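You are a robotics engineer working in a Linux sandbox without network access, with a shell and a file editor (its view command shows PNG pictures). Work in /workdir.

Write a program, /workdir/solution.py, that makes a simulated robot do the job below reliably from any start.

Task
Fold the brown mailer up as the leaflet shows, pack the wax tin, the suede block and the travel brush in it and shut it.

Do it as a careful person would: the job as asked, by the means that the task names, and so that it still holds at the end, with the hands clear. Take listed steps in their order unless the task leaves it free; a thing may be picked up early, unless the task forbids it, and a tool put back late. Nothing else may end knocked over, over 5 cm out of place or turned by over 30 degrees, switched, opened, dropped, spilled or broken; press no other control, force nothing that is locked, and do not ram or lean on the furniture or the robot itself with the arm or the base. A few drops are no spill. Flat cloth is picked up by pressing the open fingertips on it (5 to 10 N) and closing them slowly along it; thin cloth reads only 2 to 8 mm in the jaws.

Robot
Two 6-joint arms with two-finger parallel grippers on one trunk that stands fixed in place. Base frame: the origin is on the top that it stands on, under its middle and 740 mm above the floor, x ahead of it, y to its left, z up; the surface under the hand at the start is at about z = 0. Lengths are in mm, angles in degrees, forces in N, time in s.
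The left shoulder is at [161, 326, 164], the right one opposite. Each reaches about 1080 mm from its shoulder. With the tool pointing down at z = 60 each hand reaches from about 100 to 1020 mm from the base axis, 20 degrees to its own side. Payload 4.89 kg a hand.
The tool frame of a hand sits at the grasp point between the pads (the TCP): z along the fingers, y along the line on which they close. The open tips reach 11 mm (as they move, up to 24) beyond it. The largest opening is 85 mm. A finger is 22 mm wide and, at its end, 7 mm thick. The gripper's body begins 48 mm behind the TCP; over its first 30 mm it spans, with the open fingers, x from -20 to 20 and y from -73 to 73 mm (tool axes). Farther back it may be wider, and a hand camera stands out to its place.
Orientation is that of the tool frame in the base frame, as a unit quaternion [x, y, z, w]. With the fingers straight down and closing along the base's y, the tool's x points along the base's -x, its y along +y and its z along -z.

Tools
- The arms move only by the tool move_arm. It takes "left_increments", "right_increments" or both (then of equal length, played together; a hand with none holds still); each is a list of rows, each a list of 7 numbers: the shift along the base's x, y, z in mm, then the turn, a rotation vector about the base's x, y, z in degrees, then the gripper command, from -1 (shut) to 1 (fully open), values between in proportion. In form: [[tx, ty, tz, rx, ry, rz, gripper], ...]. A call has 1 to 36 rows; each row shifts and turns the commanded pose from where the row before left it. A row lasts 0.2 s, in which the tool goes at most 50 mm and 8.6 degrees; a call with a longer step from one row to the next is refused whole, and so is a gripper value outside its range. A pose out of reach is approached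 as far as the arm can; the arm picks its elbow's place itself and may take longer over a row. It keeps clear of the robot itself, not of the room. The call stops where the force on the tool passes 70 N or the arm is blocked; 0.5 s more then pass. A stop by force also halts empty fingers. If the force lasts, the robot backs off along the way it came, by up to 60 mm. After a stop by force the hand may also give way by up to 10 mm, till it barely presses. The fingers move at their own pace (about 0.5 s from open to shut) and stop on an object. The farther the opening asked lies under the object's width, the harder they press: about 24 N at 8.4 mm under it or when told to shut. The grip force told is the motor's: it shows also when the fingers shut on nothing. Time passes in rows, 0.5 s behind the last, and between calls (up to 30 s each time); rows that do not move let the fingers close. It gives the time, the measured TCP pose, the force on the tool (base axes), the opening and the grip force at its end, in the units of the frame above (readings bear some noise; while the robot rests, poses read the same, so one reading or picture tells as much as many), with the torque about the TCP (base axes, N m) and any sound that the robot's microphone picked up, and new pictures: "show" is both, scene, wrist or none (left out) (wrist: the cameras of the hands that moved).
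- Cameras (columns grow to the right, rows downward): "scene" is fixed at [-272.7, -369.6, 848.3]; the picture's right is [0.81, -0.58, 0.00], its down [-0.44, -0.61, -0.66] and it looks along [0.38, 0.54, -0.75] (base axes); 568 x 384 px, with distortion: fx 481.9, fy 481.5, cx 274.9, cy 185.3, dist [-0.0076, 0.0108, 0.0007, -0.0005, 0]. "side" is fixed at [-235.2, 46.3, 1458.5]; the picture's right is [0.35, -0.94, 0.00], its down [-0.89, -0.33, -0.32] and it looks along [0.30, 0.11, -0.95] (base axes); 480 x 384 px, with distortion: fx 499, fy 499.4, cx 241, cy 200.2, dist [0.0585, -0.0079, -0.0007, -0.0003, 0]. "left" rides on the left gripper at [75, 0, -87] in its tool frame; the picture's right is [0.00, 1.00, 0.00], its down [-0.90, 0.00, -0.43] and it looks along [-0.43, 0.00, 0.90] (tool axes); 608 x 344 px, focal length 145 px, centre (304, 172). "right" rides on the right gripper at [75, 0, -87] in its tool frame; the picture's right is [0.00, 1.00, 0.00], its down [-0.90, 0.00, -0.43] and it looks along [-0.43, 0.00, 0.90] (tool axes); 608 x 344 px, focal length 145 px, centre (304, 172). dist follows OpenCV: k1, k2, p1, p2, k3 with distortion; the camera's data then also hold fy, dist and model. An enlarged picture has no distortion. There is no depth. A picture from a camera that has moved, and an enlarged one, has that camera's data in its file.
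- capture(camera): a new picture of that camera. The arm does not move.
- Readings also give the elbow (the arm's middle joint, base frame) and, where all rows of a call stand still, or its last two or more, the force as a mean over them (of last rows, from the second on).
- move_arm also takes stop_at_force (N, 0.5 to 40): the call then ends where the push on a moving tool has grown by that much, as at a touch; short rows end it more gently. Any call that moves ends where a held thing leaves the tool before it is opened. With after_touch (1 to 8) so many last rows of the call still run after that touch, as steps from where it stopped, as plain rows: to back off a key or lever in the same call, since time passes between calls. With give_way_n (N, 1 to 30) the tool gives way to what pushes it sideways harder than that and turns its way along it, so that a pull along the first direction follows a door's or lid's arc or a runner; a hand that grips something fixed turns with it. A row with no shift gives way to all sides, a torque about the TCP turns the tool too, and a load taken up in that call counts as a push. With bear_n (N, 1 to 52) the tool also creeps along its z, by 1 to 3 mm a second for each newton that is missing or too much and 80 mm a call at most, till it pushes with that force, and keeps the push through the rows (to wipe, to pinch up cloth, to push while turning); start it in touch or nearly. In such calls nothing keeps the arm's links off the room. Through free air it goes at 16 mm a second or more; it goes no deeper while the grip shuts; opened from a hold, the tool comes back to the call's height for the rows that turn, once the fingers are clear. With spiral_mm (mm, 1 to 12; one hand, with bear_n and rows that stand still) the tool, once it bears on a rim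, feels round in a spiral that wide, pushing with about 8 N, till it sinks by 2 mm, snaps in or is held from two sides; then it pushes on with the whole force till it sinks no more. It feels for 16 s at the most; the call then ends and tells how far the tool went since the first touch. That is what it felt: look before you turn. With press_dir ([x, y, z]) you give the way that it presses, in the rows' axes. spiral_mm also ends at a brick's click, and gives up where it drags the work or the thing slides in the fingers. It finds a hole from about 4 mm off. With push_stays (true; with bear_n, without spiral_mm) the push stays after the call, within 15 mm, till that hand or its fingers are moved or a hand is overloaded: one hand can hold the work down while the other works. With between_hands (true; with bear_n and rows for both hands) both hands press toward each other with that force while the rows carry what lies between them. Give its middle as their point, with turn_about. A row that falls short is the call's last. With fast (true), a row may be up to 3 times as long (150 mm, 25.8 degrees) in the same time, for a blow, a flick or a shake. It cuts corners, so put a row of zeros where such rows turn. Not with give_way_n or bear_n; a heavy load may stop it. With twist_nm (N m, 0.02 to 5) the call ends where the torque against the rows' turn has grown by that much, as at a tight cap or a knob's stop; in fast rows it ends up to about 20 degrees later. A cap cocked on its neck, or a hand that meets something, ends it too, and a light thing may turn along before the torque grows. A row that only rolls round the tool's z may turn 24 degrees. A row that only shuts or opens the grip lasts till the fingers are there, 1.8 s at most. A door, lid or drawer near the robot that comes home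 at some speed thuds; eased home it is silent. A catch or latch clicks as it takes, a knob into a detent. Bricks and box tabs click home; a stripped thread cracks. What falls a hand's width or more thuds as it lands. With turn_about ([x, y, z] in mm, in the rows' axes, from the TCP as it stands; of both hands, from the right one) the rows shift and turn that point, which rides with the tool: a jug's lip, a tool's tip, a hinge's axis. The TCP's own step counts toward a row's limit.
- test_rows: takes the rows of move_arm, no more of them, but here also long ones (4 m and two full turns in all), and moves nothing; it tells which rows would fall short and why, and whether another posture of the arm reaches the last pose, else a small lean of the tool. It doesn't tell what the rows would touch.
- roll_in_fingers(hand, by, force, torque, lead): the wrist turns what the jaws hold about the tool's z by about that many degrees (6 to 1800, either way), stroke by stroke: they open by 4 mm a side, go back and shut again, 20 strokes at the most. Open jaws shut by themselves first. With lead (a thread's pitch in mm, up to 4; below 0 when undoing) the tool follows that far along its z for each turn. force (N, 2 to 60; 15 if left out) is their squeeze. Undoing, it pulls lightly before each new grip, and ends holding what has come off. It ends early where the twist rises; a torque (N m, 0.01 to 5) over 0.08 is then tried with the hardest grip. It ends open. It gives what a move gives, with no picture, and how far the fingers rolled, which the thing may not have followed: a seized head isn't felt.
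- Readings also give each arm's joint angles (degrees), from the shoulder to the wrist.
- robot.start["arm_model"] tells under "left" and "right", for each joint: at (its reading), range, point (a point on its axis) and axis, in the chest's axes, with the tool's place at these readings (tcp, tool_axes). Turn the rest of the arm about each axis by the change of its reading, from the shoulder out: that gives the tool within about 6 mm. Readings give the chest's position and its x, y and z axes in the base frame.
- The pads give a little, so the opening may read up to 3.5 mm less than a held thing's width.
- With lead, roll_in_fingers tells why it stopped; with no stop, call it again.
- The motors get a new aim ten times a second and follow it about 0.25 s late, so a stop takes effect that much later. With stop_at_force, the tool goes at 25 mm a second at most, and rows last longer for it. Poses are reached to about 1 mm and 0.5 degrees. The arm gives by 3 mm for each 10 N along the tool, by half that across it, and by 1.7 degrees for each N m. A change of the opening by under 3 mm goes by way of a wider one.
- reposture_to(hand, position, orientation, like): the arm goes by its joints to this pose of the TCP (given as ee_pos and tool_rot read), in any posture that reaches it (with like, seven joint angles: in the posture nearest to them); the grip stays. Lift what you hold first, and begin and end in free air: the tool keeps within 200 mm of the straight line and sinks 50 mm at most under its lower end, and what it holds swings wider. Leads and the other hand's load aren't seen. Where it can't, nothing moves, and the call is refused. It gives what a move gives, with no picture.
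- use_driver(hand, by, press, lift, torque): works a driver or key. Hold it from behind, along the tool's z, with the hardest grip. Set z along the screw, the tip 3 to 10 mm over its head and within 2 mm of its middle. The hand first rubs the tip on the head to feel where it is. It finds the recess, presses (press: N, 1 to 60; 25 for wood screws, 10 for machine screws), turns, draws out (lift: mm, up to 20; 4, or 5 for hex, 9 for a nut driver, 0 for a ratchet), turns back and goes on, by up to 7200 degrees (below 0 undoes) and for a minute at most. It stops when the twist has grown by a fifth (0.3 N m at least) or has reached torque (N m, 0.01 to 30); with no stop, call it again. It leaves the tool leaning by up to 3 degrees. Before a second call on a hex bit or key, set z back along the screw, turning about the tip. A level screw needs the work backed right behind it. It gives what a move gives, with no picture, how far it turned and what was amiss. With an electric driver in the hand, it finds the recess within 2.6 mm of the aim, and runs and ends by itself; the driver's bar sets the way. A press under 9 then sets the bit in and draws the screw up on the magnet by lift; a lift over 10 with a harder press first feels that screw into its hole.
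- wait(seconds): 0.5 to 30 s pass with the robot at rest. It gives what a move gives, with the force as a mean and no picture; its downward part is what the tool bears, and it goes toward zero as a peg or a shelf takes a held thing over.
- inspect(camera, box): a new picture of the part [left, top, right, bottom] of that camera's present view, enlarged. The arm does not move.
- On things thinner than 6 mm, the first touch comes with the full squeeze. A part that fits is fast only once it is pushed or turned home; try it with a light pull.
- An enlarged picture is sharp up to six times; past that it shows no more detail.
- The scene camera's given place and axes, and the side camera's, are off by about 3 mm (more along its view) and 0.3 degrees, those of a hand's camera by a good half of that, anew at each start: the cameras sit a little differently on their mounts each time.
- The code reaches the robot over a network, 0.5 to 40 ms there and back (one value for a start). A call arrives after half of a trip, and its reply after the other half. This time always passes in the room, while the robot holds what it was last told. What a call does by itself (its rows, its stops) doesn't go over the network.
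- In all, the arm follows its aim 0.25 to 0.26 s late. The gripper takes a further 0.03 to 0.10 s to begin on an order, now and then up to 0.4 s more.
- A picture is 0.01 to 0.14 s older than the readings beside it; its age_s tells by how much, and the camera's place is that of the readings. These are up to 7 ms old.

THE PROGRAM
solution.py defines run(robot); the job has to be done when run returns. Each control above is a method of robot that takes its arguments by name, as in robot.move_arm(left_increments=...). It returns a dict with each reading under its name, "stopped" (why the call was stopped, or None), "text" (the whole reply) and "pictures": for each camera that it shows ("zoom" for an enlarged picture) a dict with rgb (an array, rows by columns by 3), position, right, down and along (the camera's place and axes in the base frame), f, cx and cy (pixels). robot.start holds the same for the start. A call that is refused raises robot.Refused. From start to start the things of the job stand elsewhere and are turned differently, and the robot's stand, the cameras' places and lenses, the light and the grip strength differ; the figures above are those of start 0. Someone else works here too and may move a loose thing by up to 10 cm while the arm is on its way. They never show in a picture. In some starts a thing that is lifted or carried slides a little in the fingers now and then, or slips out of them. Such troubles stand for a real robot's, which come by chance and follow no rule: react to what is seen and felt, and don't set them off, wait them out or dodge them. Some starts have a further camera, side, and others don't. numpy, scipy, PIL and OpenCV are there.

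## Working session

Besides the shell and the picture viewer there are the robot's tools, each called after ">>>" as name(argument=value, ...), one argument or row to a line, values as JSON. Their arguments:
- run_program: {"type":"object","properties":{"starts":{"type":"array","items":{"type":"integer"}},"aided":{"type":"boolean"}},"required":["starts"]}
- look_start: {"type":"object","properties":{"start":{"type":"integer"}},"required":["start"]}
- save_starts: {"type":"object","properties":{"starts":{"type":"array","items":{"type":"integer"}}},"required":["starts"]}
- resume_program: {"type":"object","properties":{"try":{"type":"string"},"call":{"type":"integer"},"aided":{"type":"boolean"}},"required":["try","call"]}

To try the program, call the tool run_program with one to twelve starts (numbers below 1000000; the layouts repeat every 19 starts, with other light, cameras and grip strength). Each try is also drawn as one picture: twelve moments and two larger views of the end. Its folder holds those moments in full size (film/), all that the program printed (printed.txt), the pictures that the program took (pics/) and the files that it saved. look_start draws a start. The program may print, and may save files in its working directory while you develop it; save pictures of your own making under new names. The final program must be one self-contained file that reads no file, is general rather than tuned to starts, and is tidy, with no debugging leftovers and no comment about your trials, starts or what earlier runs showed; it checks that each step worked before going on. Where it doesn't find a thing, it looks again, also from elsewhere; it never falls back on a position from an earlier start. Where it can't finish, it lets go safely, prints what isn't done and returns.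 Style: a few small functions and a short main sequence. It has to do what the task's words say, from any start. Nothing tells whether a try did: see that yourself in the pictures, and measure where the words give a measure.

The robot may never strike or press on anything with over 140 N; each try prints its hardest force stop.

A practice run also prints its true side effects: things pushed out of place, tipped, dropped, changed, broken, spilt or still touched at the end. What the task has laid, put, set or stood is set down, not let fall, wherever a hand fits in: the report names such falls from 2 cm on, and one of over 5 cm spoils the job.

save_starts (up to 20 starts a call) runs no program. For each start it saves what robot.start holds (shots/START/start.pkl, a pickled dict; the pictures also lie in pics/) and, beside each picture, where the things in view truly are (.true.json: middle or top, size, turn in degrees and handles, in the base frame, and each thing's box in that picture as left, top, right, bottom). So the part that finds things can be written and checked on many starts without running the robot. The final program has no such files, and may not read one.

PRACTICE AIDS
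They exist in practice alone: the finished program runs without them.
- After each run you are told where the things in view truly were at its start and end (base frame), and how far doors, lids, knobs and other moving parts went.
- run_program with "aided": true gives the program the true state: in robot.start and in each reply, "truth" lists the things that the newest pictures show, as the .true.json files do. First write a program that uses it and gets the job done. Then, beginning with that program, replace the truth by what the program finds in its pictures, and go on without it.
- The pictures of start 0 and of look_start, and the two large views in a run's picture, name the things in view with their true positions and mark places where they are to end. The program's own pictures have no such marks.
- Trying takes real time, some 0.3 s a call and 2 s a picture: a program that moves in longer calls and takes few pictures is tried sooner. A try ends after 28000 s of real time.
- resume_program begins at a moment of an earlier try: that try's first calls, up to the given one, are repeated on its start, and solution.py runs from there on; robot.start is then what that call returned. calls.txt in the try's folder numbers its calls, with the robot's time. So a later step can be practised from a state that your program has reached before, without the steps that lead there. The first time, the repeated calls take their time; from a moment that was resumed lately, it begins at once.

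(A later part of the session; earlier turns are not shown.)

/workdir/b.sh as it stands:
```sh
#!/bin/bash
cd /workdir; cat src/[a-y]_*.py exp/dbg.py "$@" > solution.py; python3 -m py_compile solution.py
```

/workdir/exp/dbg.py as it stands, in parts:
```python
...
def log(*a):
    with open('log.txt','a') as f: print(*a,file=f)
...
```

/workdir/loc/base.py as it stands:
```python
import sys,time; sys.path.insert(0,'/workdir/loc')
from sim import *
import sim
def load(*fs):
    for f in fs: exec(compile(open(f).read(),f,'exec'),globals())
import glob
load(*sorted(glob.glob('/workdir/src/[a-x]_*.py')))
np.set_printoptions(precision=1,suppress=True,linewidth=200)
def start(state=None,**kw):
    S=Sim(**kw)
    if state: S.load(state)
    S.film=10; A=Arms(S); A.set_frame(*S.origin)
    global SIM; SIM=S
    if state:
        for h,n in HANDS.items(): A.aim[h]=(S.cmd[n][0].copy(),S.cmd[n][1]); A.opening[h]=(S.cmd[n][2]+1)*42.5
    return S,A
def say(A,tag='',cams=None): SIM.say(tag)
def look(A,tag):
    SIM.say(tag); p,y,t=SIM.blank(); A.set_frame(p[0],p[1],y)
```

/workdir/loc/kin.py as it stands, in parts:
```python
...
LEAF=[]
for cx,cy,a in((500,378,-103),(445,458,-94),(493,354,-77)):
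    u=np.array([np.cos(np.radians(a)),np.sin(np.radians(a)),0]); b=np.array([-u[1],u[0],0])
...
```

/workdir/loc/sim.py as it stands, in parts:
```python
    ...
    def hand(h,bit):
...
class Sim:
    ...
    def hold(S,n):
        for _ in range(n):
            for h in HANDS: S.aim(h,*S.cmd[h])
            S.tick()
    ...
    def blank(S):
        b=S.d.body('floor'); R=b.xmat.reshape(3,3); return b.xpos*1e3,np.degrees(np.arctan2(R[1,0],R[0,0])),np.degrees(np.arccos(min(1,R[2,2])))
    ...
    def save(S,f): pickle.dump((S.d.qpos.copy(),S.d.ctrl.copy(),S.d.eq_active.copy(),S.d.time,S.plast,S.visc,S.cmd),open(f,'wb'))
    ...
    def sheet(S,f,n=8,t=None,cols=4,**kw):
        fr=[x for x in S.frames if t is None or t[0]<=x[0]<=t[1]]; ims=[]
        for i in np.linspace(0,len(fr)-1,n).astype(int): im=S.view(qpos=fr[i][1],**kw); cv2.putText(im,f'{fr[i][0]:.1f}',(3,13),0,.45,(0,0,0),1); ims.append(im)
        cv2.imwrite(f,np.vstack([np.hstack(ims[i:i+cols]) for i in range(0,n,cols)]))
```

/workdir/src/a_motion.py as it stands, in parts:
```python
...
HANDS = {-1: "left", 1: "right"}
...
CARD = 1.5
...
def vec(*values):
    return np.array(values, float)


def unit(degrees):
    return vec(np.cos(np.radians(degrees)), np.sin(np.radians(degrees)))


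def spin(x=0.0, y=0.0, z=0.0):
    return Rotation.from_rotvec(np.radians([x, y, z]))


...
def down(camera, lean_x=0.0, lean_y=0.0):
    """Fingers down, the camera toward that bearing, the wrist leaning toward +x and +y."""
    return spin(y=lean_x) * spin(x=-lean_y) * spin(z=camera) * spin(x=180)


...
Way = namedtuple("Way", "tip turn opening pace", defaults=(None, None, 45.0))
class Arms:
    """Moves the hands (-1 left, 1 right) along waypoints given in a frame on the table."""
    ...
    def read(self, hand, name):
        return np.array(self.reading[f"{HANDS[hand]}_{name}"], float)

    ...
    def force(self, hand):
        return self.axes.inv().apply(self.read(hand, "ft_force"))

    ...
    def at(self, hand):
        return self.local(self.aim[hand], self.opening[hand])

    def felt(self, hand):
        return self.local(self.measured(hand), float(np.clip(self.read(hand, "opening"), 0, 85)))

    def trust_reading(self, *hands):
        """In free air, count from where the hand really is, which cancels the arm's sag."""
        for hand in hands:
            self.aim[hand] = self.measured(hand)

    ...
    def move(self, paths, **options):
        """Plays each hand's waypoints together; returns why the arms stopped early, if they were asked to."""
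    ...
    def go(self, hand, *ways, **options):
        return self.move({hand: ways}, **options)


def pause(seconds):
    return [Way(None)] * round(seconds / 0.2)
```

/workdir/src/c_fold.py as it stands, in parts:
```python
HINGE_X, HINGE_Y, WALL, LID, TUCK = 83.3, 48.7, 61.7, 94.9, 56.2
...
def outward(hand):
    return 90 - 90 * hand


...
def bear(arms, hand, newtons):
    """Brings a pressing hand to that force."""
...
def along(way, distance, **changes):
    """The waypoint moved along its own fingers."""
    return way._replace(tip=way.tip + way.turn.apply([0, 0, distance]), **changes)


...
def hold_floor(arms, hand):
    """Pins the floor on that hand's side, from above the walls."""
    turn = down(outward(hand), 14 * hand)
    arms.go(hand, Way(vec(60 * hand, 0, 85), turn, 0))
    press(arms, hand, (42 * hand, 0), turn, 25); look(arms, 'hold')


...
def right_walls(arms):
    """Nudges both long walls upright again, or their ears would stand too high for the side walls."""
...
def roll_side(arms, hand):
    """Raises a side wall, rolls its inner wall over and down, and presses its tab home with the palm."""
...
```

```bash
cd /workdir; cat $(ls -d runs/*|tail -1)/log.txt | cut -c1-250
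```

```text
pre t=173.3 [247 -11 1 -89 0] front=89 back=82 lid=-37 tuck=44 feL=96
catch t=179.6  |l F[ -2.5 -11.3  35.9] e[ 0.8 -0.9  9.6] |r F[13.4  4.3  0.8] e[4.  2.9 0.2]
lift t=181.3  |l36 |r F[12.7  2.9  2.2] e[3.  3.5 1.8]
up t=183.3 [248 -11 2 -89 1] tR=11 iR=53 front=89 back=82 lid=-37 feL=96 |l35
hold t=190.1 [249 -10 1 -89 0] feL=96 front=88 back=82 iR=22 lid=-37 |l21
roll t=197.1 [250 -9 1 -88 0] iR=125 oR=90 tR=54 feL=96 front=88 back=82 |l22 |r F[-1.9 -2.3  3.3] e[-1.2  2.   0.8] o6.2
down t=199.4  |l20 |r30 o6.8
down t=200.2  |l21 |r35 o6.8
down t=200.9  |l22 |r40 o6.8
down t=201.6  |l21 |r50 o6.8 ~heard: click
free t=203.8 [250 -9 1 -88 0] feL=96 tR=86 front=88 back=82 iR=93 oR=90 |l21 o20.2
pre t=207.6 [249 -9 1 -88 0] feL=96 front=88 back=82 lid=-37 tuck=43 tR=86
catch t=215.0  |l F[-18.1   8.6   1.1] e[-2.5  3.8  1.3] |r32
lift t=216.8  |l F[-15.1   4.8   3.7] e[-2.5  3.5  1.3] |r33
up t=218.7 [250 -11 2 -88 0] feL=96 tL=4 iL=59 front=88 back=82 lid=-37 iR=93 |l F[-4.   4.7  6.7] e[0.9 2.8 2.7] |r32
hold t=226.9 [250 -11 1 -88 0] iR=93 oR=90 tR=86 front=88 back=82 iL=26 lid=-37 |r25
roll t=233.7 [253 -12 1 -90 0] iL=126 oL=90 tL=53 iR=93 oR=90 tR=86 front=88 |l F[-4.9 -3.   5.5] e[1.7 0.4 2.7] o6.5 |r20
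down t=236.1  |l27 o6.8 |r21 ~heard: click
free t=238.0 [253 -12 1 -90 0] iR=93 oR=90 tL=86 tR=86 front=88 back=82 iL=93 oL=90 o19.6 |r20
end t=241.6 [252 -12 1 -90 0] tR=86 tL=86 oR=90 iR=93 oL=90 iL=93 o19.6
```

```bash
cd /workdir; ls runs/026_start10/pics/*.png | tail -4; tail -3 runs/026_start10/calls.txt; python3 -c "
import cv2,numpy as np,glob
fs=sorted(glob.glob('runs/026_start10/pics/*.png'))[-4:]
a=[cv2.imread(f) for f in fs]
W=1216
top=np.hstack([a[0],a[1]]); top=np.pad(top,((0,0),(0,W-top.shape[1]),(0,0)))
cv2.imwrite('v.png',np.vstack([top,np.hstack(a[2:])]))"
```

```text
runs/026_start10/pics/214_scene.png
runs/026_start10/pics/215_side.png
runs/026_start10/pics/216_left.png
runs/026_start10/pics/217_right.png
187 241.7 s capture
188 241.7 s capture
189 241.8 s capture
```

View /workdir/v.png

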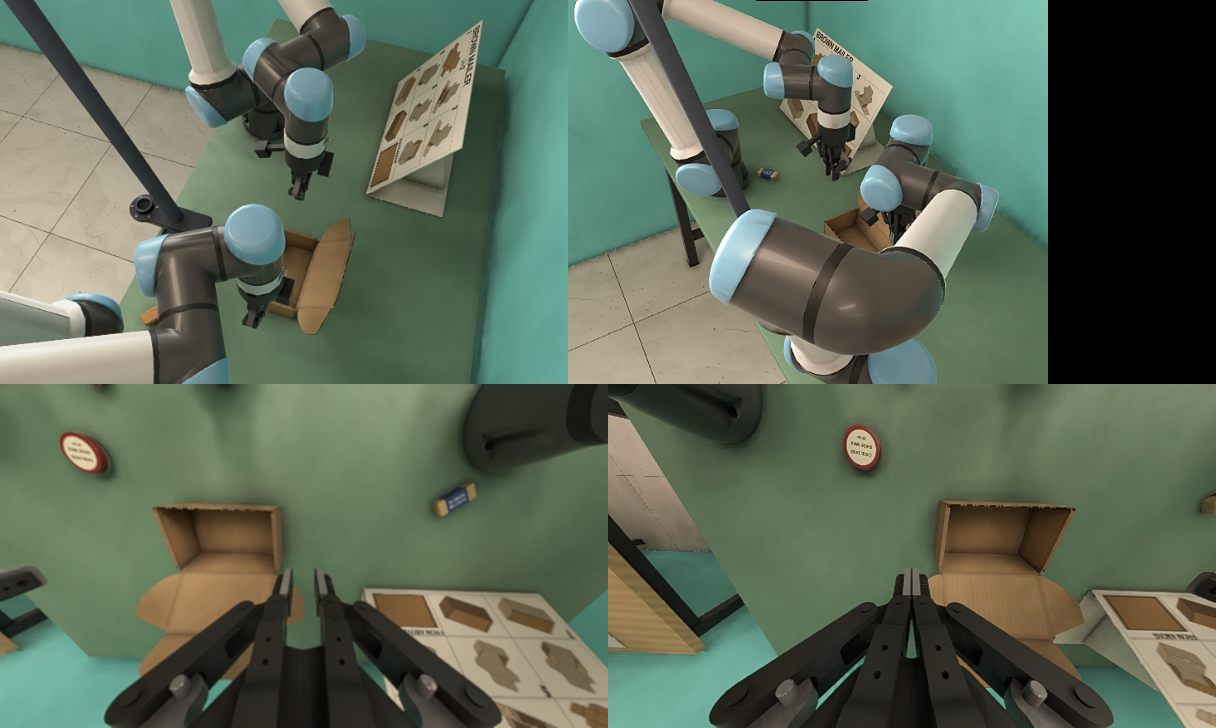

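```bash
cd /workdir; cat > src/d_close.py <<'EOF'


RIM_X, RIM_Z = 83.5, 63.5


def grip_side(arms, hand):
    """Takes the double side wall between the jaws, which also squares the box to the hand."""
    turn = down(-90, 0, -15)
    arms.go(hand, Way(vec(hand * RIM_X, -30, 100), turn, 36))
    arms.trust_reading(hand)
    arms.go(hand, Way(vec(hand * RIM_X, -14, 40), turn, pace=20), Way(None, opening=0, pace=10), *pause(0.4))


def leave_side(arms, hand):
    arms.go(hand, Way(None, opening=30), along(arms.at(hand), -60, opening=30))


def fold_wing(arms, hand):
    """Pushes a lid wing forward from behind, sweeps it over, and pinches it flat on the lid."""
    def way(x, y, z, opening, pace=14, tilt=18):
        front = vec(hand * x, y, z)
        return Way(front + opening / 2 * vec(0, *unit(-tilt)), spin(x=-tilt) * down(outward(hand), 48 * hand), opening, pace)

    arms.go(hand, way(175, 60, 130, 50, 45), way(175, 135, 100, 50, 45), way(114, 130, 98, 50, 30)); say(arms, 'behind')
    arms.go(hand, way(114, 90, 104, 60), way(112, 46, 112, 70)); say(arms, 'push')
    arms.go(hand, way(90, 42, 114, 70)); say(arms, 'sweep')
    arms.go(hand, way(56, 50, 112, 60)); say(arms, 'sweep')
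    arms.go(hand, way(52, 62, 110, 8, 3), *pause(3)); say(arms, 'pinch')
    arms.go(hand, way(56, 50, 112, 60, 6), way(95, 42, 125, 70), way(160, 30, 150, 50, 40)); say(arms, 'free')


def hold_rim(arms, hand):
    """Pins the box by the top of a side wall, out of the lid's way."""
    way = lambda z, pace: Way(vec(hand * (RIM_X + 8.5), 0, z), down(outward(hand), 20 * hand), 50, pace)
    arms.go(hand, way(RIM_Z + 30, 45), way(RIM_Z + 4, 20))
    arms.trust_reading(hand)
    arms.go(hand, way(RIM_Z - 3, 2), way(RIM_Z - 7, 3))
    bear(arms, hand, 16)


def lid_point(rise, tuck, distance):
    """Side view of a point past the tuck's crease, or before it on the lid if the distance is negative."""
    crease = vec(HINGE_Y + 6, WALL + 1) + LID * unit(180 - rise)
    return crease + distance * unit(180 - rise + (tuck if distance > 0 else 0))


def swing_lid(arms, hand):
    """Pushes the lid from behind until the wings are in the box."""
    def way(rise, lean, behind=8, pace=16):
        y, z = lid_point(rise, 0, -14) + behind * unit(90 - rise)
        return Way(vec(10 * hand, y, z), down(outward(hand), 8 * hand, lean), 0, pace)

    arms.go(hand, way(140, 30, 0, 45)._replace(tip=vec(150 * hand, 150, 140)), way(140, 35, pace=45)); say(arms, 'behind')
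    arms.go(hand, way(120, 35), way(100, 28), way(80, 20, 6), way(60, 10, 5)); say(arms, 'lid')
    arms.go(hand, way(45, 5, 4), way(32, 0, 3), *pause(2)); say(arms, 'lid')
    arms.go(hand, way(50, 5, 8), way(70, 10, 14), Way(vec(10 * hand, 35, 200), pace=30)); say(arms, 'free')


def tuck_in(arms, hand):
    """Straddles lid and tuck flap, steers the flap inside the front wall and presses the lid home."""
    def way(rise, tuck, on_lid, on_tuck, pace=10):
        rear, front = lid_point(rise, tuck, -on_lid), lid_point(rise, tuck, on_tuck)
        lean = np.degrees(np.arctan2(front[1] - rear[1], rear[0] - front[0]))
        return Way(vec(10 * hand, *(rear + front) / 2), down(outward(hand), 8 * hand, lean), np.linalg.norm(rear - front) + CARD, pace)

    first = way(68, 42, 25, 40, 30)
    arms.go(hand, along(first, -25), first, way(60, 55, 25, 38), way(52, 75, 25, 38), way(44, 97, 32, 38)); say(arms, 'tuck')
    arms.go(hand, way(38, 112, 38, 38)); say(arms, 'tuck')
    arms.go(hand, way(26, 110, 40, 26)); say(arms, 'tuck')
    flat = lambda z, pace: Way(vec(10 * hand, -14, z), down(outward(hand), 8 * hand), 52, pace)
    arms.go(hand, way(14, 100, 44, 10), flat(RIM_Z + 1, 5)); say(arms, 'shut')
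    arms.go(hand, flat(RIM_Z - 3, 2), *pause(10)); say(arms, 'shut')
    arms.go(hand, flat(RIM_Z + 10, 4), flat(130, 30)); say(arms, 'free')
EOF
cd loc; sed -i 's/((500,378,-103),(445,458,-94),(493,354,-77))/((500,378,-103),(445,458,-94),(493,354,-77))/' kin.py; cat > p4.py <<'EOF'
from base import *
S,A=start('s3.pk'); hold_floor(A,-1); A.go(1,Way(vec(50,0,85))); right_walls(A); roll_side(A,1); roll_side(A,-1)
A.move({h:[Way(vec(70*h,0,85)),Way(vec(130*h,0,160),down(-90))] for h in HANDS})
p,y,t=S.blank(); Z=spin(z=y)
for n,q,a in(('tin',(19,-14,10.1),0),('block',(16,29.5,9.6),0),('brush',(-33,4,12.6),90)):
    S.d.joint(n).qpos[:]=[*(p+Z.apply(q))/1e3,*np.roll((Z*spin(z=a)).as_quat(),1)]
S.hold(50); S.say('packed'); S.save('s4.pk')
EOF
python3 p4.py | tail -1; cat > q1.py <<'EOF'
from base import *
S,A=start('s4.pk'); look(A,'s')
grip_side(A,-1); fold_wing(A,1); leave_side(A,-1)
A.go(1,Way(vec(130,-30,130),down(-90))); look(A,'s'); grip_side(A,1); fold_wing(A,-1); leave_side(A,1); S.save('s5.pk')
S.sheet('v.png',az=-50,el=35,at=(30,50,100),span=380,n=8,t=(S.frames[0][0]+6,S.frames[0][0]+22))
EOF
cat > f.sh <<'EOF'
python3 "$@" | sed -E 's/ (fe|be|o|t|i)[RL]=(8[5-9]|9[0-5])//g; s/\[([0-9.-]+) ([0-9.-]+) -?0\.0 /[\1 \2 /'
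EOF
bash f.sh q1.py
```

```text
packed t=231.2 [240.8 -10.0 -0.0 -89.2 0] front=87 back=86 lid=-34 tuck=44 feR=89 beR=89 oR=89 tR=91 iR=88 feL=89 beL=89 wL=-2 oL=89 tL=91 iL=88 | R.pad>floor:10
s t=231.3 [240.8 -10.0 -89.2 0] front=87 back=86 lid=-34 tuck=44 wL=-2 | 
behind t=238.0 [241.0 -10.6 -89.2 0] front=87 back=85 lid=-35 tuck=44 wL=-2 | L.pad>oL:16 L.pad>iL:24
push t=239.7 [240.3 -10.5 0.1 -89.5 0] front=87 back=91 lid=-10 tuck=44 wR=32 wL=-2 | L.pad>oL:15 L.pad>iL:23 R.finger>wR:1
sweep t=240.6 [240.9 -9.4 1.0 -89.1 1] front=87 back=91 lid=-11 tuck=44 wR=70 wL=-2 | R.finger>wR:2 L.pad>oL:13 L.pad>iL:23 R.pad>wR:2
sweep t=241.7 [241.5 -9.6 2.0 -88.9 1] front=87 back=91 lid=-34 tuck=44 wR=101 wL=-2 | R.pad>wR:5 L.pad>oL:18 L.pad>iL:20
pinch t=246.2 [241.5 -9.2 2.2 -88.7 2] front=87 back=90 lid=-24 tuck=44 wR=113 wL=-2 | R.pad>wR:8 L.pad>oL:15 L.pad>iL:8 R.spring>lid:2 R.pad>lid:6
free t=248.3 [241.1 -10.6 -89.1 0] front=87 back=91 lid=-28 tuck=44 wR=63 wL=-2 | R.pad>lid:3 R.pad>wR:4 L.pad>oL:15 L.pad>iL:23
s t=252.3 [241.1 -10.6 -89.2 0] front=87 back=91 lid=-28 tuck=44 wR=62 wL=-2 | L.pad>oL:11 L.pad>iL:7
behind t=259.0 [241.3 -9.9 -89.3 0] front=87 back=91 lid=-29 tuck=43 wR=62 wL=-2 | R.pad>oR:16 R.pad>iR:23 !Lelbow=8 !Lleaf=-36
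push t=260.7 [240.7 -10.1 0.1 -89.0 0] front=87 back=91 lid=-8 tuck=43 wR=62 wL=29 | R.pad>oR:15 R.pad>iR:23 L.finger>wL:1 !Lleaf=-26
sweep t=261.6 [240.9 -11.1 1.8 -89.2 1] front=87 back=91 tuck=43 wR=62 wL=48 | L.finger>wL:2 R.pad>oR:13 R.pad>iR:23 L.pad>wL:4
sweep t=262.7 [240.2 -10.2 -88.9 0] front=87 back=91 lid=10 tuck=31 wR=62 wL=22 | L.pad>wL:5 R.pad>oR:12 R.pad>iR:22 R.box>tuck:2 L.finger>wL:5 L.finger>lid:7
pinch t=267.2 [241.1 -10.0 -89.1 0] front=87 back=91 tuck=31 wR=62 wL=22 | L.finger>lid:2 R.box>tuck:1 R.pad>oR:14 R.pad>iR:24 L.follower>wL:1 L.coupler>wL:1
free t=269.3 [241.5 -10.0 -89.2 0] front=87 back=91 lid=-13 tuck=31 wR=62 wL=23 | L.coupler>wL:1 R.pad>oR:14 R.pad>iR:24 L.finger>lid:3 R.box>tuck:2 L.finger>wL:1
```

View /workdir/loc/v.png

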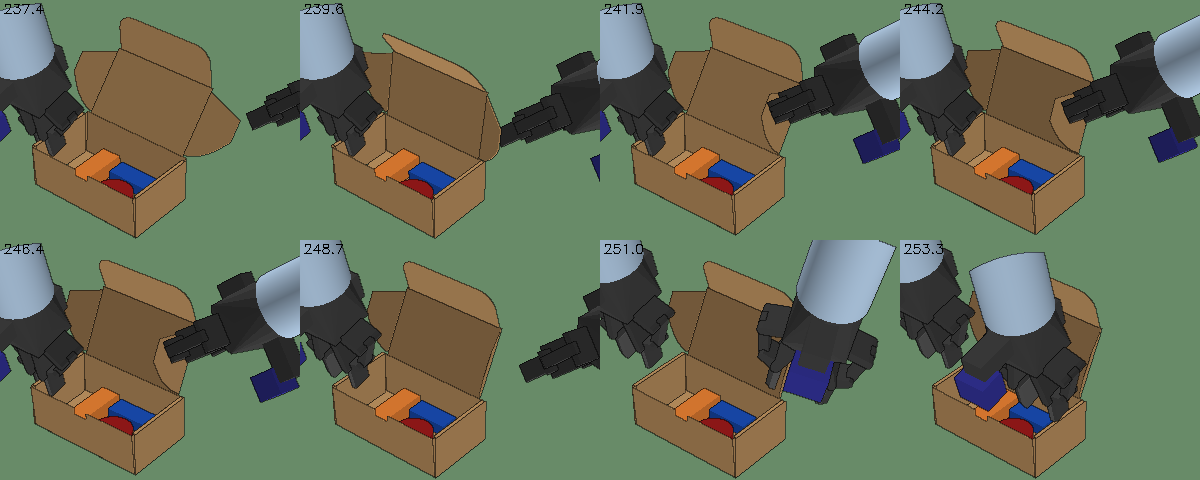

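```bash
cd /workdir/loc; cat > q1.py <<'EOF'
from base import *
S,A=start('s4.pk'); look(A,'s')
grip_side(A,-1); fold_wing(A,1); print(A.felt(1))
S.sheet('v.png',az=90,el=70,at=(60,50,100),span=260,n=8,t=(238,246))
EOF
bash f.sh q1.py | tail -1
```

```text
                            [-0.7,  0.3, -0.6]])), opening=50.3, pace=45.0)
```

View /workdir/loc/v.png

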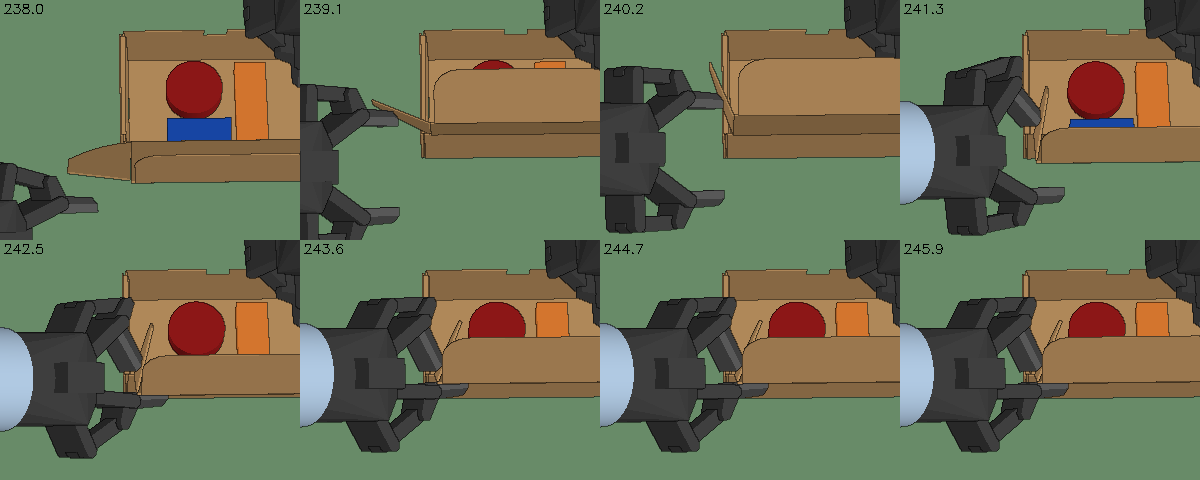

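```bash
cd /workdir; cat > exp/g5.py <<'EOF'
def run(robot):
    A=Arms(robot); ims=[]
    A.go(1,Way(vec(420,-250,250),down(180),60),Way(vec(420,-250,6)))
    for z in(0,-2,-5,-9):
        A.go(1,Way(vec(420,-250,z),pace=2)); log(z,A.felt(1).tip,A.force(1),A.read(1,'opening'))
    ims.append(robot.capture(camera='right')['pictures']['right']['rgb'])
    A.go(1,Way(vec(420,-250,40)),Way(vec(420,-250,40),down(180,0,40)),Way(vec(420,-250,28)))
    for z in(23,21,18,14,8):
        A.go(1,Way(vec(420,-250,z),pace=2)); log('lean',z,A.felt(1).tip,A.force(1),A.read(1,'opening'))
    ims.append(robot.capture(camera='right')['pictures']['right']['rgb'])
    cv2.imwrite('two.png',np.hstack(ims)[130:,:,::-1])
    A.go(1,Way(vec(420,-250,80)))
EOF
./b.sh exp/g5.py
```

```text
(no output)
```

>>> run_program(
  starts=[10],
  aided=true,
)

```text
start 10: the program ran to its end; ended at 16 s after 15 calls; force stops 0; side effects: none; picture: runs/027_start10/film.png
truly, at the start (base frame, mm): brown mailer middle [200.0, 42.0, 1.0], turned -90.0 degrees; wax tin middle [120.0, -162.0, 9.0], turned -101.0 degrees; brown mailer inside top [204.0, 42.0, 2.0], turned -90.0 degrees; suede block middle [181.0, 374.0, 8.0], turned 127.0 degrees; travel brush middle [28.0, -180.0, 11.0], turned -127.0 degrees; mailer leaflet middle [475.0, 472.0, 133.0], turned -90.0 degrees; brown mailer right lid wing middle [358.0, -58.0, 1.0], turned to 0.0 degrees (shut 90.0, open 0.0); brown mailer tuck flap middle [433.0, 42.0, 1.0], turned to -0.0 degrees (shut 90.0, open 0.0); brown mailer left lid wing middle [358.0, 143.0, 1.0], turned to 0.0 degrees (shut 90.0, open 0.0); brown mailer lid middle [358.0, 42.0, 1.0], turned to -0.0 degrees (shut 90.0, open 0.0); brown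 mailer right back ear middle [277.0, -62.0, 1.0], turned to 0.0 degrees (shut 90.0, open 0.0); brown mailer left back ear middle [278.0, 147.0, 1.0], turned to 0.0 degrees (shut 90.0, open 0.0); brown mailer back wall middle [279.0, 42.0, 1.0], turned to -0.0 degrees (shut 90.0, open 0.0)
truly, at the end (base frame, mm): brown mailer middle [200.0, 42.0, 1.0], turned -90.0 degrees; wax tin middle [120.0, -162.0, 9.0], turned -101.0 degrees; brown mailer inside top [204.0, 42.0, 2.0], turned -90.0 degrees; suede block middle [181.0, 374.0, 8.0], turned 127.0 degrees; travel brush middle [28.0, -180.0, 11.0], turned -127.0 degrees; brown mailer right lid wing middle [358.0, -58.0, 1.0], turned to 0.0 degrees (shut 90.0, open 0.0); brown mailer right back ear middle [277.0, -62.0, 1.0], turned to 0.0 degrees (shut 90.0, open 0.0); brown mailer right inner wall middle [200.0, -141.0, 1.0], turned to -0.0 degrees (shut 90.0, open 0.0); mailer leaflet middle [475.0, 472.0, 133.0], turned -90.0 degrees; brown mailer right wall top middle [200.0, -108.0, 1.0], turned to -0.0 degrees (shut 90.0, open 0.0); brown mailer right outer wall middle [200.0, -75.0, 1.0], turned to -0.0 degrees (shut 90.0, open 0.0); brown mailer tuck flap middle [433.0, 42.0, 1.0], turned to -0.0 degrees (shut 90.0, open 0.0); brown mailer lid middle [358.0, 42.0, 1.0], turned to -0.0 degrees (shut 90.0, open 0.0); brown mailer back wall middle [279.0, 42.0, 1.0], turned to -0.0 degrees (shut 90.0, open 0.0); brown mailer right front ear middle [122.0, -62.0, 1.0], turned to -0.0 degrees (shut 90.0, open 0.0); brown mailer left lid wing middle [358.0, 143.0, 1.0], turned to 0.0 degrees (shut 90.0, open 0.0)
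truly, parts that move: brown mailer right lid wing turns from 90 (shut) to 0 (open) degrees: 0 at the start, 0 to 0 on the way, 0 at the end; brown mailer tuck flap turns from 90 (shut) to 0 (open) degrees: -0 at the start, -0 to -0 on the way, -0 at the end; brown mailer left lid wing turns from 90 (shut) to 0 (open) degrees: 0 at the start, 0 to 0 on the way, 0 at the end; brown mailer lid turns from 90 (shut) to 0 (open) degrees: -0 at the start, -0 to -0 on the way, -0 at the end; brown mailer right back ear turns from 90 (shut) to 0 (open) degrees: 0 at the start, 0 to 0 on the way, 0 at the end; brown mailer left back ear turns from 90 (shut) to 0 (open) degrees: 0 at the start, 0 to 0 on the way, 0 at the end; brown mailer back wall turns from 90 (shut) to 0 (open) degrees: -0 at the start, -0 to -0 on the way, -0 at the end; brown mailer right inner wall turns from 90 (shut) to 0 (open) degrees: -0 at the start, -0 to -0 on the way, -0 at the end
```

```bash
cd /workdir; d=$(ls -d runs/*|tail -1); cat $d/log.txt | cut -c1-250; cp $d/two.png v.png
```

```text
0 [ 421.5 -249.2   -0. ] [-1.   0.1  3.1] 61.2
-2 [ 421.3 -249.4   -0. ] [0.2 0.7 4.9] 61.2
-5 [ 421.2 -249.5   -0.1] [-0.1  0.3 13.3] 51.6
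-9 [ 420.8 -249.6   -0.1] [-4.3  0.1 25.6] 62.6
lean 23 [ 420.1 -249.8   22.9] [ 0.8  0.3 -0.2] 60.3
lean 21 [ 420.1 -249.1   22.1] [-0.1  1.6  2.5] 60.3
lean 18 [ 420.4 -248.    19.5] [0.7 2.7 4.7] 60.9
lean 14 [ 420.4 -248.3   14.9] [0.3 2.6 5. ] 61.5
lean 8 [ 420.7 -248.5   10.8] [-0.6  1.   7.9] 61.5
```

View /workdir/v.png

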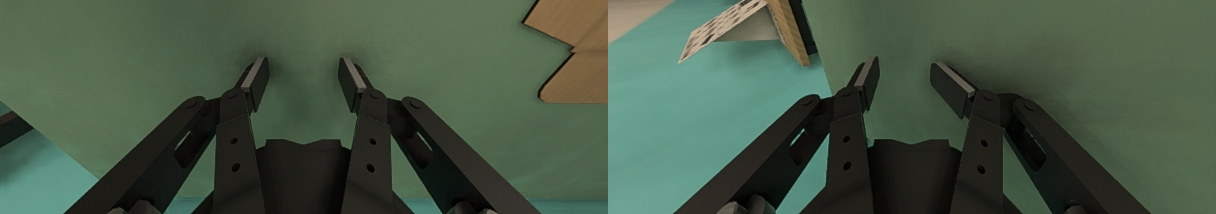

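```bash
cd /workdir; python3 - <<'EOF'
s=open('src/d_close.py').read()
a=s.index("    def way(x, y, z, opening, pace=14, tilt=18):"); b=s.index("def hold_rim")
s=s[:a]+'''    def way(x, y, z, opening, swivel, pace=14, lean=36, tilt=14):
        turn = spin(x=-tilt) * spin(z=hand * swivel) * down(outward(hand), hand * lean)
        return Way(vec(hand * x, y, z) + turn.apply([0, -hand * opening / 2, 0]), turn, opening, pace)

    arms.go(hand, way(165, 50, 135, 0, 0, 45, 20, 0), way(165, 128, 100, 0, 0, 45, 25, 0), way(118, 126, 96, 0, 0, 30, 36, 5)); say(arms, 'behind')
    arms.go(hand, way(118, 90, 104, 10, 0), way(114, 44, 112, 50, 20)); say(arms, 'push')
    arms.go(hand, way(90, 36, 114, 70, 35)); say(arms, 'sweep')
    arms.go(hand, way(56, 42, 112, 60, 35)); say(arms, 'sweep')
    arms.go(hand, way(54, 54, 110, 30, 15, 6, 42), way(56, 60, 108, 2, 0, 4, 42), *pause(3)); say(arms, 'pinch')
    arms.go(hand, way(56, 42, 112, 60, 20, 8), way(95, 36, 125, 70, 20), way(150, 30, 160, 50, 0, 40, 20, 0)); say(arms, 'free')


'''+s[b:]
open('src/d_close.py','w').write(s)
EOF
cd loc; cat > q1.py <<'EOF'
from base import *
S,A=start('s4.pk'); look(A,'s')
grip_side(A,-1); fold_wing(A,1); leave_side(A,-1)
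A.go(1,Way(vec(130,-30,130),down(-90))); look(A,'s'); grip_side(A,1); fold_wing(A,-1); leave_side(A,1); S.save('s5.pk')
S.sheet('v.png',az=90,el=70,at=(60,50,100),span=260,n=8,t=(238,246))
EOF
bash f.sh q1.py
```

```text
s t=231.3 [240.8 -10.0 -89.2 0] front=87 back=86 lid=-34 tuck=44 wL=-2 | 
behind t=237.8 [241.0 -10.6 -89.2 0] front=87 back=85 lid=-35 tuck=44 wL=-2 | L.pad>oL:16 L.pad>iL:23
push t=239.5 [240.3 -10.5 -89.4 0] front=87 back=91 lid=-11 tuck=44 wR=35 wL=-2 | L.pad>oL:15 L.pad>iL:24 R.finger>wR:1 R.pad>wR:1
sweep t=240.6 [240.9 -9.6 -89.1 0] front=87 back=91 lid=-13 tuck=44 wR=78 wL=-2 | R.pad>wR:2 L.pad>oL:13 L.pad>iL:23
sweep t=241.7 [241.5 -8.9 1.2 -88.8 1] front=87 back=90 lid=-30 tuck=44 wR=124 wL=-2 | R.pad>wR:3 L.pad>oL:13 L.pad>iL:22 R.palm2>tuck:2
pinch t=246.8 [240.9 -11.6 0.2 -89.5 0] front=87 back=89 lid=-15 tuck=44 wR=174 wL=-2 | R.palm2>tuck:2 R.pad>wR:6 L.pad>oL:15 L.pad>iL:25 R.spring>tuck:1 R.spring>lid:3 R.pad>lid:6
free t=249.3 [241.4 -10.6 0.1 -89.2 0] front=87 back=87 lid=-30 tuck=44 wR=101 wL=-2 | R.pad>lid:4 R.pad>wR:6 L.pad>oL:16 L.pad>iL:24 R.spring>lid:1
s t=253.3 [241.4 -10.6 -89.2 0] front=87 back=87 lid=-30 tuck=44 wR=101 wL=-2 | L.pad>oL:9 L.pad>iL:8
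behind t=259.8 [241.6 -9.9 -89.3 0] front=87 back=87 lid=-30 tuck=44 wR=101 wL=-2 | R.pad>oR:16 R.pad>iR:23 !Lleaf=10
push t=261.5 [241.0 -10.0 -89.0 0] front=87 back=91 lid=-6 tuck=44 wR=101 wL=28 | R.pad>oR:15 R.pad>iR:23 L.finger>wL:1 !Lleaf=18
sweep t=262.6 [241.6 -11.2 0.7 -89.3 0] front=87 back=91 lid=-5 tuck=44 wR=101 wL=69 | L.finger>wL:1 R.pad>oR:12 R.pad>iR:21 L.pad>wL:3 !Lleaf=8
sweep t=263.7 [242.2 -11.6 1.1 -89.7 1] front=87 back=88 lid=-26 tuck=44 wR=101 wL=124 | L.pad>wL:4 R.pad>oR:12 R.pad>iR:23 L.palm2>tuck:3 !Lleaf=6
pinch t=268.8 [241.4 -9.0 0.2 -88.9 0] front=87 back=89 lid=-15 tuck=44 wR=100 wL=174 | L.palm2>tuck:2 L.pad>wL:6 R.pad>oR:15 R.pad>iR:25 L.spring>lid:2 L.spring>tuck:1 L.pad>lid:6 !Lleaf=13
free t=271.3 [242.0 -10.0 0.1 -89.2 0] front=87 back=85 lid=-28 tuck=43 wR=100 wL=100 | L.pad>lid:5 L.pad>wL:6 R.pad>oR:16 R.pad>iR:24 L.spring>lid:1
```

```bash
cd /workdir; sed -i 's/way(56, 60, 108, 2, 0, 4, 42), \*pause(3))/way(56, 60, 108, 2, 0, 4, 42), *pause(0.6))/' src/d_close.py; cd loc; bash f.sh q1.py | tail -1; cat > q2.py <<'EOF'
from base import *
S,A=start('s5.pk'); look(A,'s')
A.go(-1,Way(vec(-150,60,150))); A.go(1,Way(vec(120,-10,125)))
hold_rim(A,1); say(A,'rim'); swing_lid(A,-1); tuck_in(A,-1); A.go(1,Way(vec(100,0,100))); S.hold(300); say(A,'end'); S.save('s6.pk')
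S.sheet('v.png',az=-160,el=15,at=(0,20,100),span=340,n=12,t=(S.frames[0][0]+8,S.frames[0][0]+24))
EOF
bash f.sh q2.py
```

```text
free t=266.5 [241.7 -10.0 -89.2 0] front=87 back=85 lid=-28 tuck=43 wR=98 wL=98 | L.pad>lid:4 L.pad>wL:6 R.pad>oR:16 R.pad>iR:23 L.spring>lid:1 L.spring>tuck:0
s t=267.7 [241.8 -10.0 -89.2 0] front=87 back=85 lid=-28 tuck=43 wR=98 wL=98 | 
rim t=276.4 [241.8 -10.0 -89.2 0] front=87 back=85 lid=-28 tuck=43 wR=97 wL=98 | R.pad>tR:6
behind t=278.7 [241.8 -10.0 -89.2 0] front=86 back=85 lid=-28 tuck=43 wR=97 wL=98 | R.pad>tR:2 !Lleaf=-23
lid t=280.8 [241.5 -9.9 -89.1 0] front=86 back=91 lid=26 tuck=43 wR=97 wL=97 | R.pad>tR:2 L.finger>lid:1
lid t=284.1 [241.5 -9.9 -89.1 0] front=86 back=91 lid=56 tuck=43 wR=97 wL=97 | L.finger>lid:1 R.pad>tR:2 L.pad>lid:1
free t=286.0 [241.5 -9.9 -89.1 0] front=86 back=91 lid=33 tuck=43 wR=97 wL=97 | L.pad>lid:1 R.pad>tR:2
tuck t=288.9 [241.5 -9.8 -89.0 0] front=86 back=91 lid=69 tuck=43 wR=97 wL=97 | R.pad>tR:2 R.pad>oR:5 L.pad>tuck:2
tuck t=289.8 [241.5 -9.8 -89.0 0] front=86 back=91 lid=77 tuck=43 wR=97 wL=97 | L.pad>tuck:2 R.pad>oR:2 L.pad>lid:1
tuck t=290.5 [241.5 -9.8 -89.0 0] front=86 back=91 lid=81 tuck=43 wR=97 wL=97 | L.pad>lid:1 R.pad>oR:2
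shut t=292.0 [241.5 -9.8 -89.0 0] front=91 back=91 lid=88 tuck=40 wR=97 wL=97 | L.pad>lid:5 R.pad>oR:2
shut t=303.4 [241.5 -9.8 -89.0 0] front=91 back=91 lid=88 tuck=38 wR=97 wL=97 | L.pad>lid:7 R.pad>oR:2
free t=305.1 [241.5 -9.8 -89.0 0] front=91 back=91 lid=55 tuck=38 wR=97 wL=97 | L.pad>lid:6 R.pad>oR:2 L.pad>tuck:0
end t=309.0 [241.5 -9.2 -89.2 0] front=91 back=91 lid=54 tuck=38 wR=97 wL=97 | R.pad>oR:2 R.pad>tR:0
```

```bash
cd /workdir; python3 - <<'EOF'
s=open('src/d_close.py').read()
a=s.index("def swing_lid")
s=s[:a]+'''def swing_lid(arms, hand):
    """Pushes the lid from behind until the wings are in the box."""
    def way(rise, lean, behind=12, pace=16):
        y, z = lid_point(rise, 0, -14) + behind * unit(90 - rise)
        return Way(vec(10 * hand, y, z), down(-90, 8 * hand, lean), 0, pace)

    arms.go(hand, Way(vec(135 * hand, 40, 150), down(-90), 0), Way(vec(125 * hand, 150, 135), down(-90, 0, 20)), way(138, 25, pace=45)); say(arms, 'behind')
    arms.go(hand, way(120, 25), way(100, 20), way(80, 15), way(60, 8, 10), way(45, 3, 8), way(30, 0, 6), *pause(2)); say(arms, 'lid')
    arms.go(hand, way(50, 5, 10), way(70, 10, 16), Way(vec(10 * hand, 35, 195), pace=30)); say(arms, 'free')


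def tuck_in(arms, hand):
    """Hooks the tuck flap's edge back over the front wall, as a shoehorn, while the other hand presses the lid down."""
    horn = lambda y, z, lean, pace=12: Way(vec(22 * hand, y, z), down(-90, 10 * hand, lean), 0, pace)
    push = lambda y, z, lean, pace=12: Way(vec(-22 * hand, y, z), down(outward(-hand), -16 * hand, lean), 0, pace)
    arms.go(hand, horn(-100, 195, 10, 45), horn(-100, 125, 20, 30), horn(-78, 122, 22)); say(arms, 'hook')
    arms.go(hand, horn(-58, 100, 18)); say(arms, 'hook')
    arms.go(hand, horn(-34, 78, 8), horn(-31, 66, 2, 6)); say(arms, 'hook')
    arms.go(hand, horn(-32, 48, -6, 6), horn(-40, 46, -10, 6)); say(arms, 'in')
    arms.go(-hand, Way(arms.at(-hand).tip + [-8 * hand, 0, 25], opening=0), Way(vec(-115 * hand, 25, 150)), push(25, 150, 15, 30)); say(arms, 'over')
    arms.go(-hand, push(18, 100, 15), push(10, 84, 15, 6)); say(arms, 'down')
    arms.go(hand, horn(-44, 66, -10, 6), horn(-66, 100, -10, 20)); say(arms, 'out')
    arms.go(-hand, push(0, RIM_Z + 4, 5, 5)); say(arms, 'shut')
    arms.go(-hand, push(0, RIM_Z - 3, 5, 2), *pause(8)); say(arms, 'shut')
    arms.go(-hand, push(0, RIM_Z + 12, 5, 3), push(0, 130, 5, 30)); say(arms, 'free')
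'''
open('src/d_close.py','w').write(s)
EOF
cd loc; sed -i "s/; A.go(1,Way(vec(100,0,100))); S.hold(300)/; S.hold(300)/; s/t=(S.frames\[0\]\[0\]+8,S.frames\[0\]\[0\]+24)/t=(S.frames[0][0]+19,S.frames[0][0]+36)/" q2.py; bash f.sh q2.py
```

```text
s t=267.7 [241.8 -10.0 -89.2 0] front=87 back=85 lid=-28 tuck=43 wR=98 wL=98 | 
rim t=276.4 [241.8 -10.0 -89.2 0] front=87 back=85 lid=-28 tuck=43 wR=97 wL=98 | R.pad>tR:6
behind t=280.5 [241.8 -10.0 -89.2 0] front=86 back=85 lid=-28 tuck=43 wR=97 wL=98 | R.pad>tR:2 !Lleaf=24
lid t=285.4 [241.5 -9.9 -89.0 0] front=86 back=91 lid=57 tuck=43 wR=97 wL=97 | R.pad>tR:2 L.finger>lid:0 L.pad>lid:1
free t=287.5 [241.5 -9.9 -89.0 0] front=86 back=91 lid=33 tuck=43 wR=97 wL=97 | L.pad>lid:1 R.pad>tR:2 R.pad>oR:5
hook t=289.8 [241.5 -9.8 -89.0 0] front=86 back=84 lid=30 tuck=46 wR=97 wL=97 | R.pad>oR:2 L.spring>tuck:1
hook t=290.9 [241.6 -9.8 -89.1 0] front=86 back=80 lid=21 tuck=60 wR=97 wL=97 | L.spring>tuck:1 R.pad>oR:2 L.palm>tuck:1
hook t=292.6 [251.9 -2.5 -94.8 0] front=86 back=80 lid=19 tuck=67 wR=97 wL=97 | L.palm>tuck:3 R.pad>oR:5 L.box>tuck:1
in t=294.3 [251.7 -2.5 5.5 -94.8 7] front=80 back=80 lid=29 tuck=55 wR=97 wL=97 | L.palm>tuck:1 L.box>tuck:1 R.pad>oR:2 L.pad>front:49
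over t=296.2 [251.8 -2.6 5.0 -94.8 6] front=79 back=80 lid=31 tuck=50 wR=97 wL=97 | L.pad>front:49 L.palm>tuck:6 L.box>tuck:1 R.pad>oR:1 R.finger>lid:6 R.pad>lid:3
down t=298.3 [252.1 -2.6 2.9 -94.9 3] front=77 back=78 lid=84 tuck=-60 wR=97 tR=83 iR=97 wL=97 tL=83 iL=97 | L.pad>front:50 R.finger>lid:1 R.pad>lid:5 L.palm>tuck:12 L.box>tuck:2 L.driver>tuck:2 L.spring>tuck:1
out t=300.2 [252.0 -2.7 -94.9 0] front=77 back=78 lid=84 tuck=-28 wR=97 tR=83 iR=97 wL=97 tL=83 iL=97 | L.pad>front:50 R.pad>lid:4 L.spring>tuck:2
shut t=301.5 [252.0 -2.7 -94.9 0] front=77 back=84 lid=94 tuck=-57 wR=97 tR=83 iR=97 wL=97 tL=83 iL=97 | R.pad>lid:4 L.finger>tuck:1
shut t=311.3 [252.7 -2.7 -95.3 0] front=78 back=84 lid=102 tuck=-32 wR=97 tR=83 iR=97 wL=97 tL=83 iL=97 | R.pad>lid:5 L.finger>tuck:2 L.pad>tuck:2
free t=313.2 [252.7 -2.7 -95.3 0] front=78 back=84 lid=93 tuck=-28 wR=97 tR=83 iR=97 wL=97 tL=83 iL=97 | R.pad>lid:2 L.pad>tuck:1
end t=316.2 [252.7 -2.7 -95.3 0] front=78 back=84 lid=92 tuck=-28 wR=97 tR=83 iR=97 wL=97 tL=83 iL=97 | L.pad>tuck:0
```

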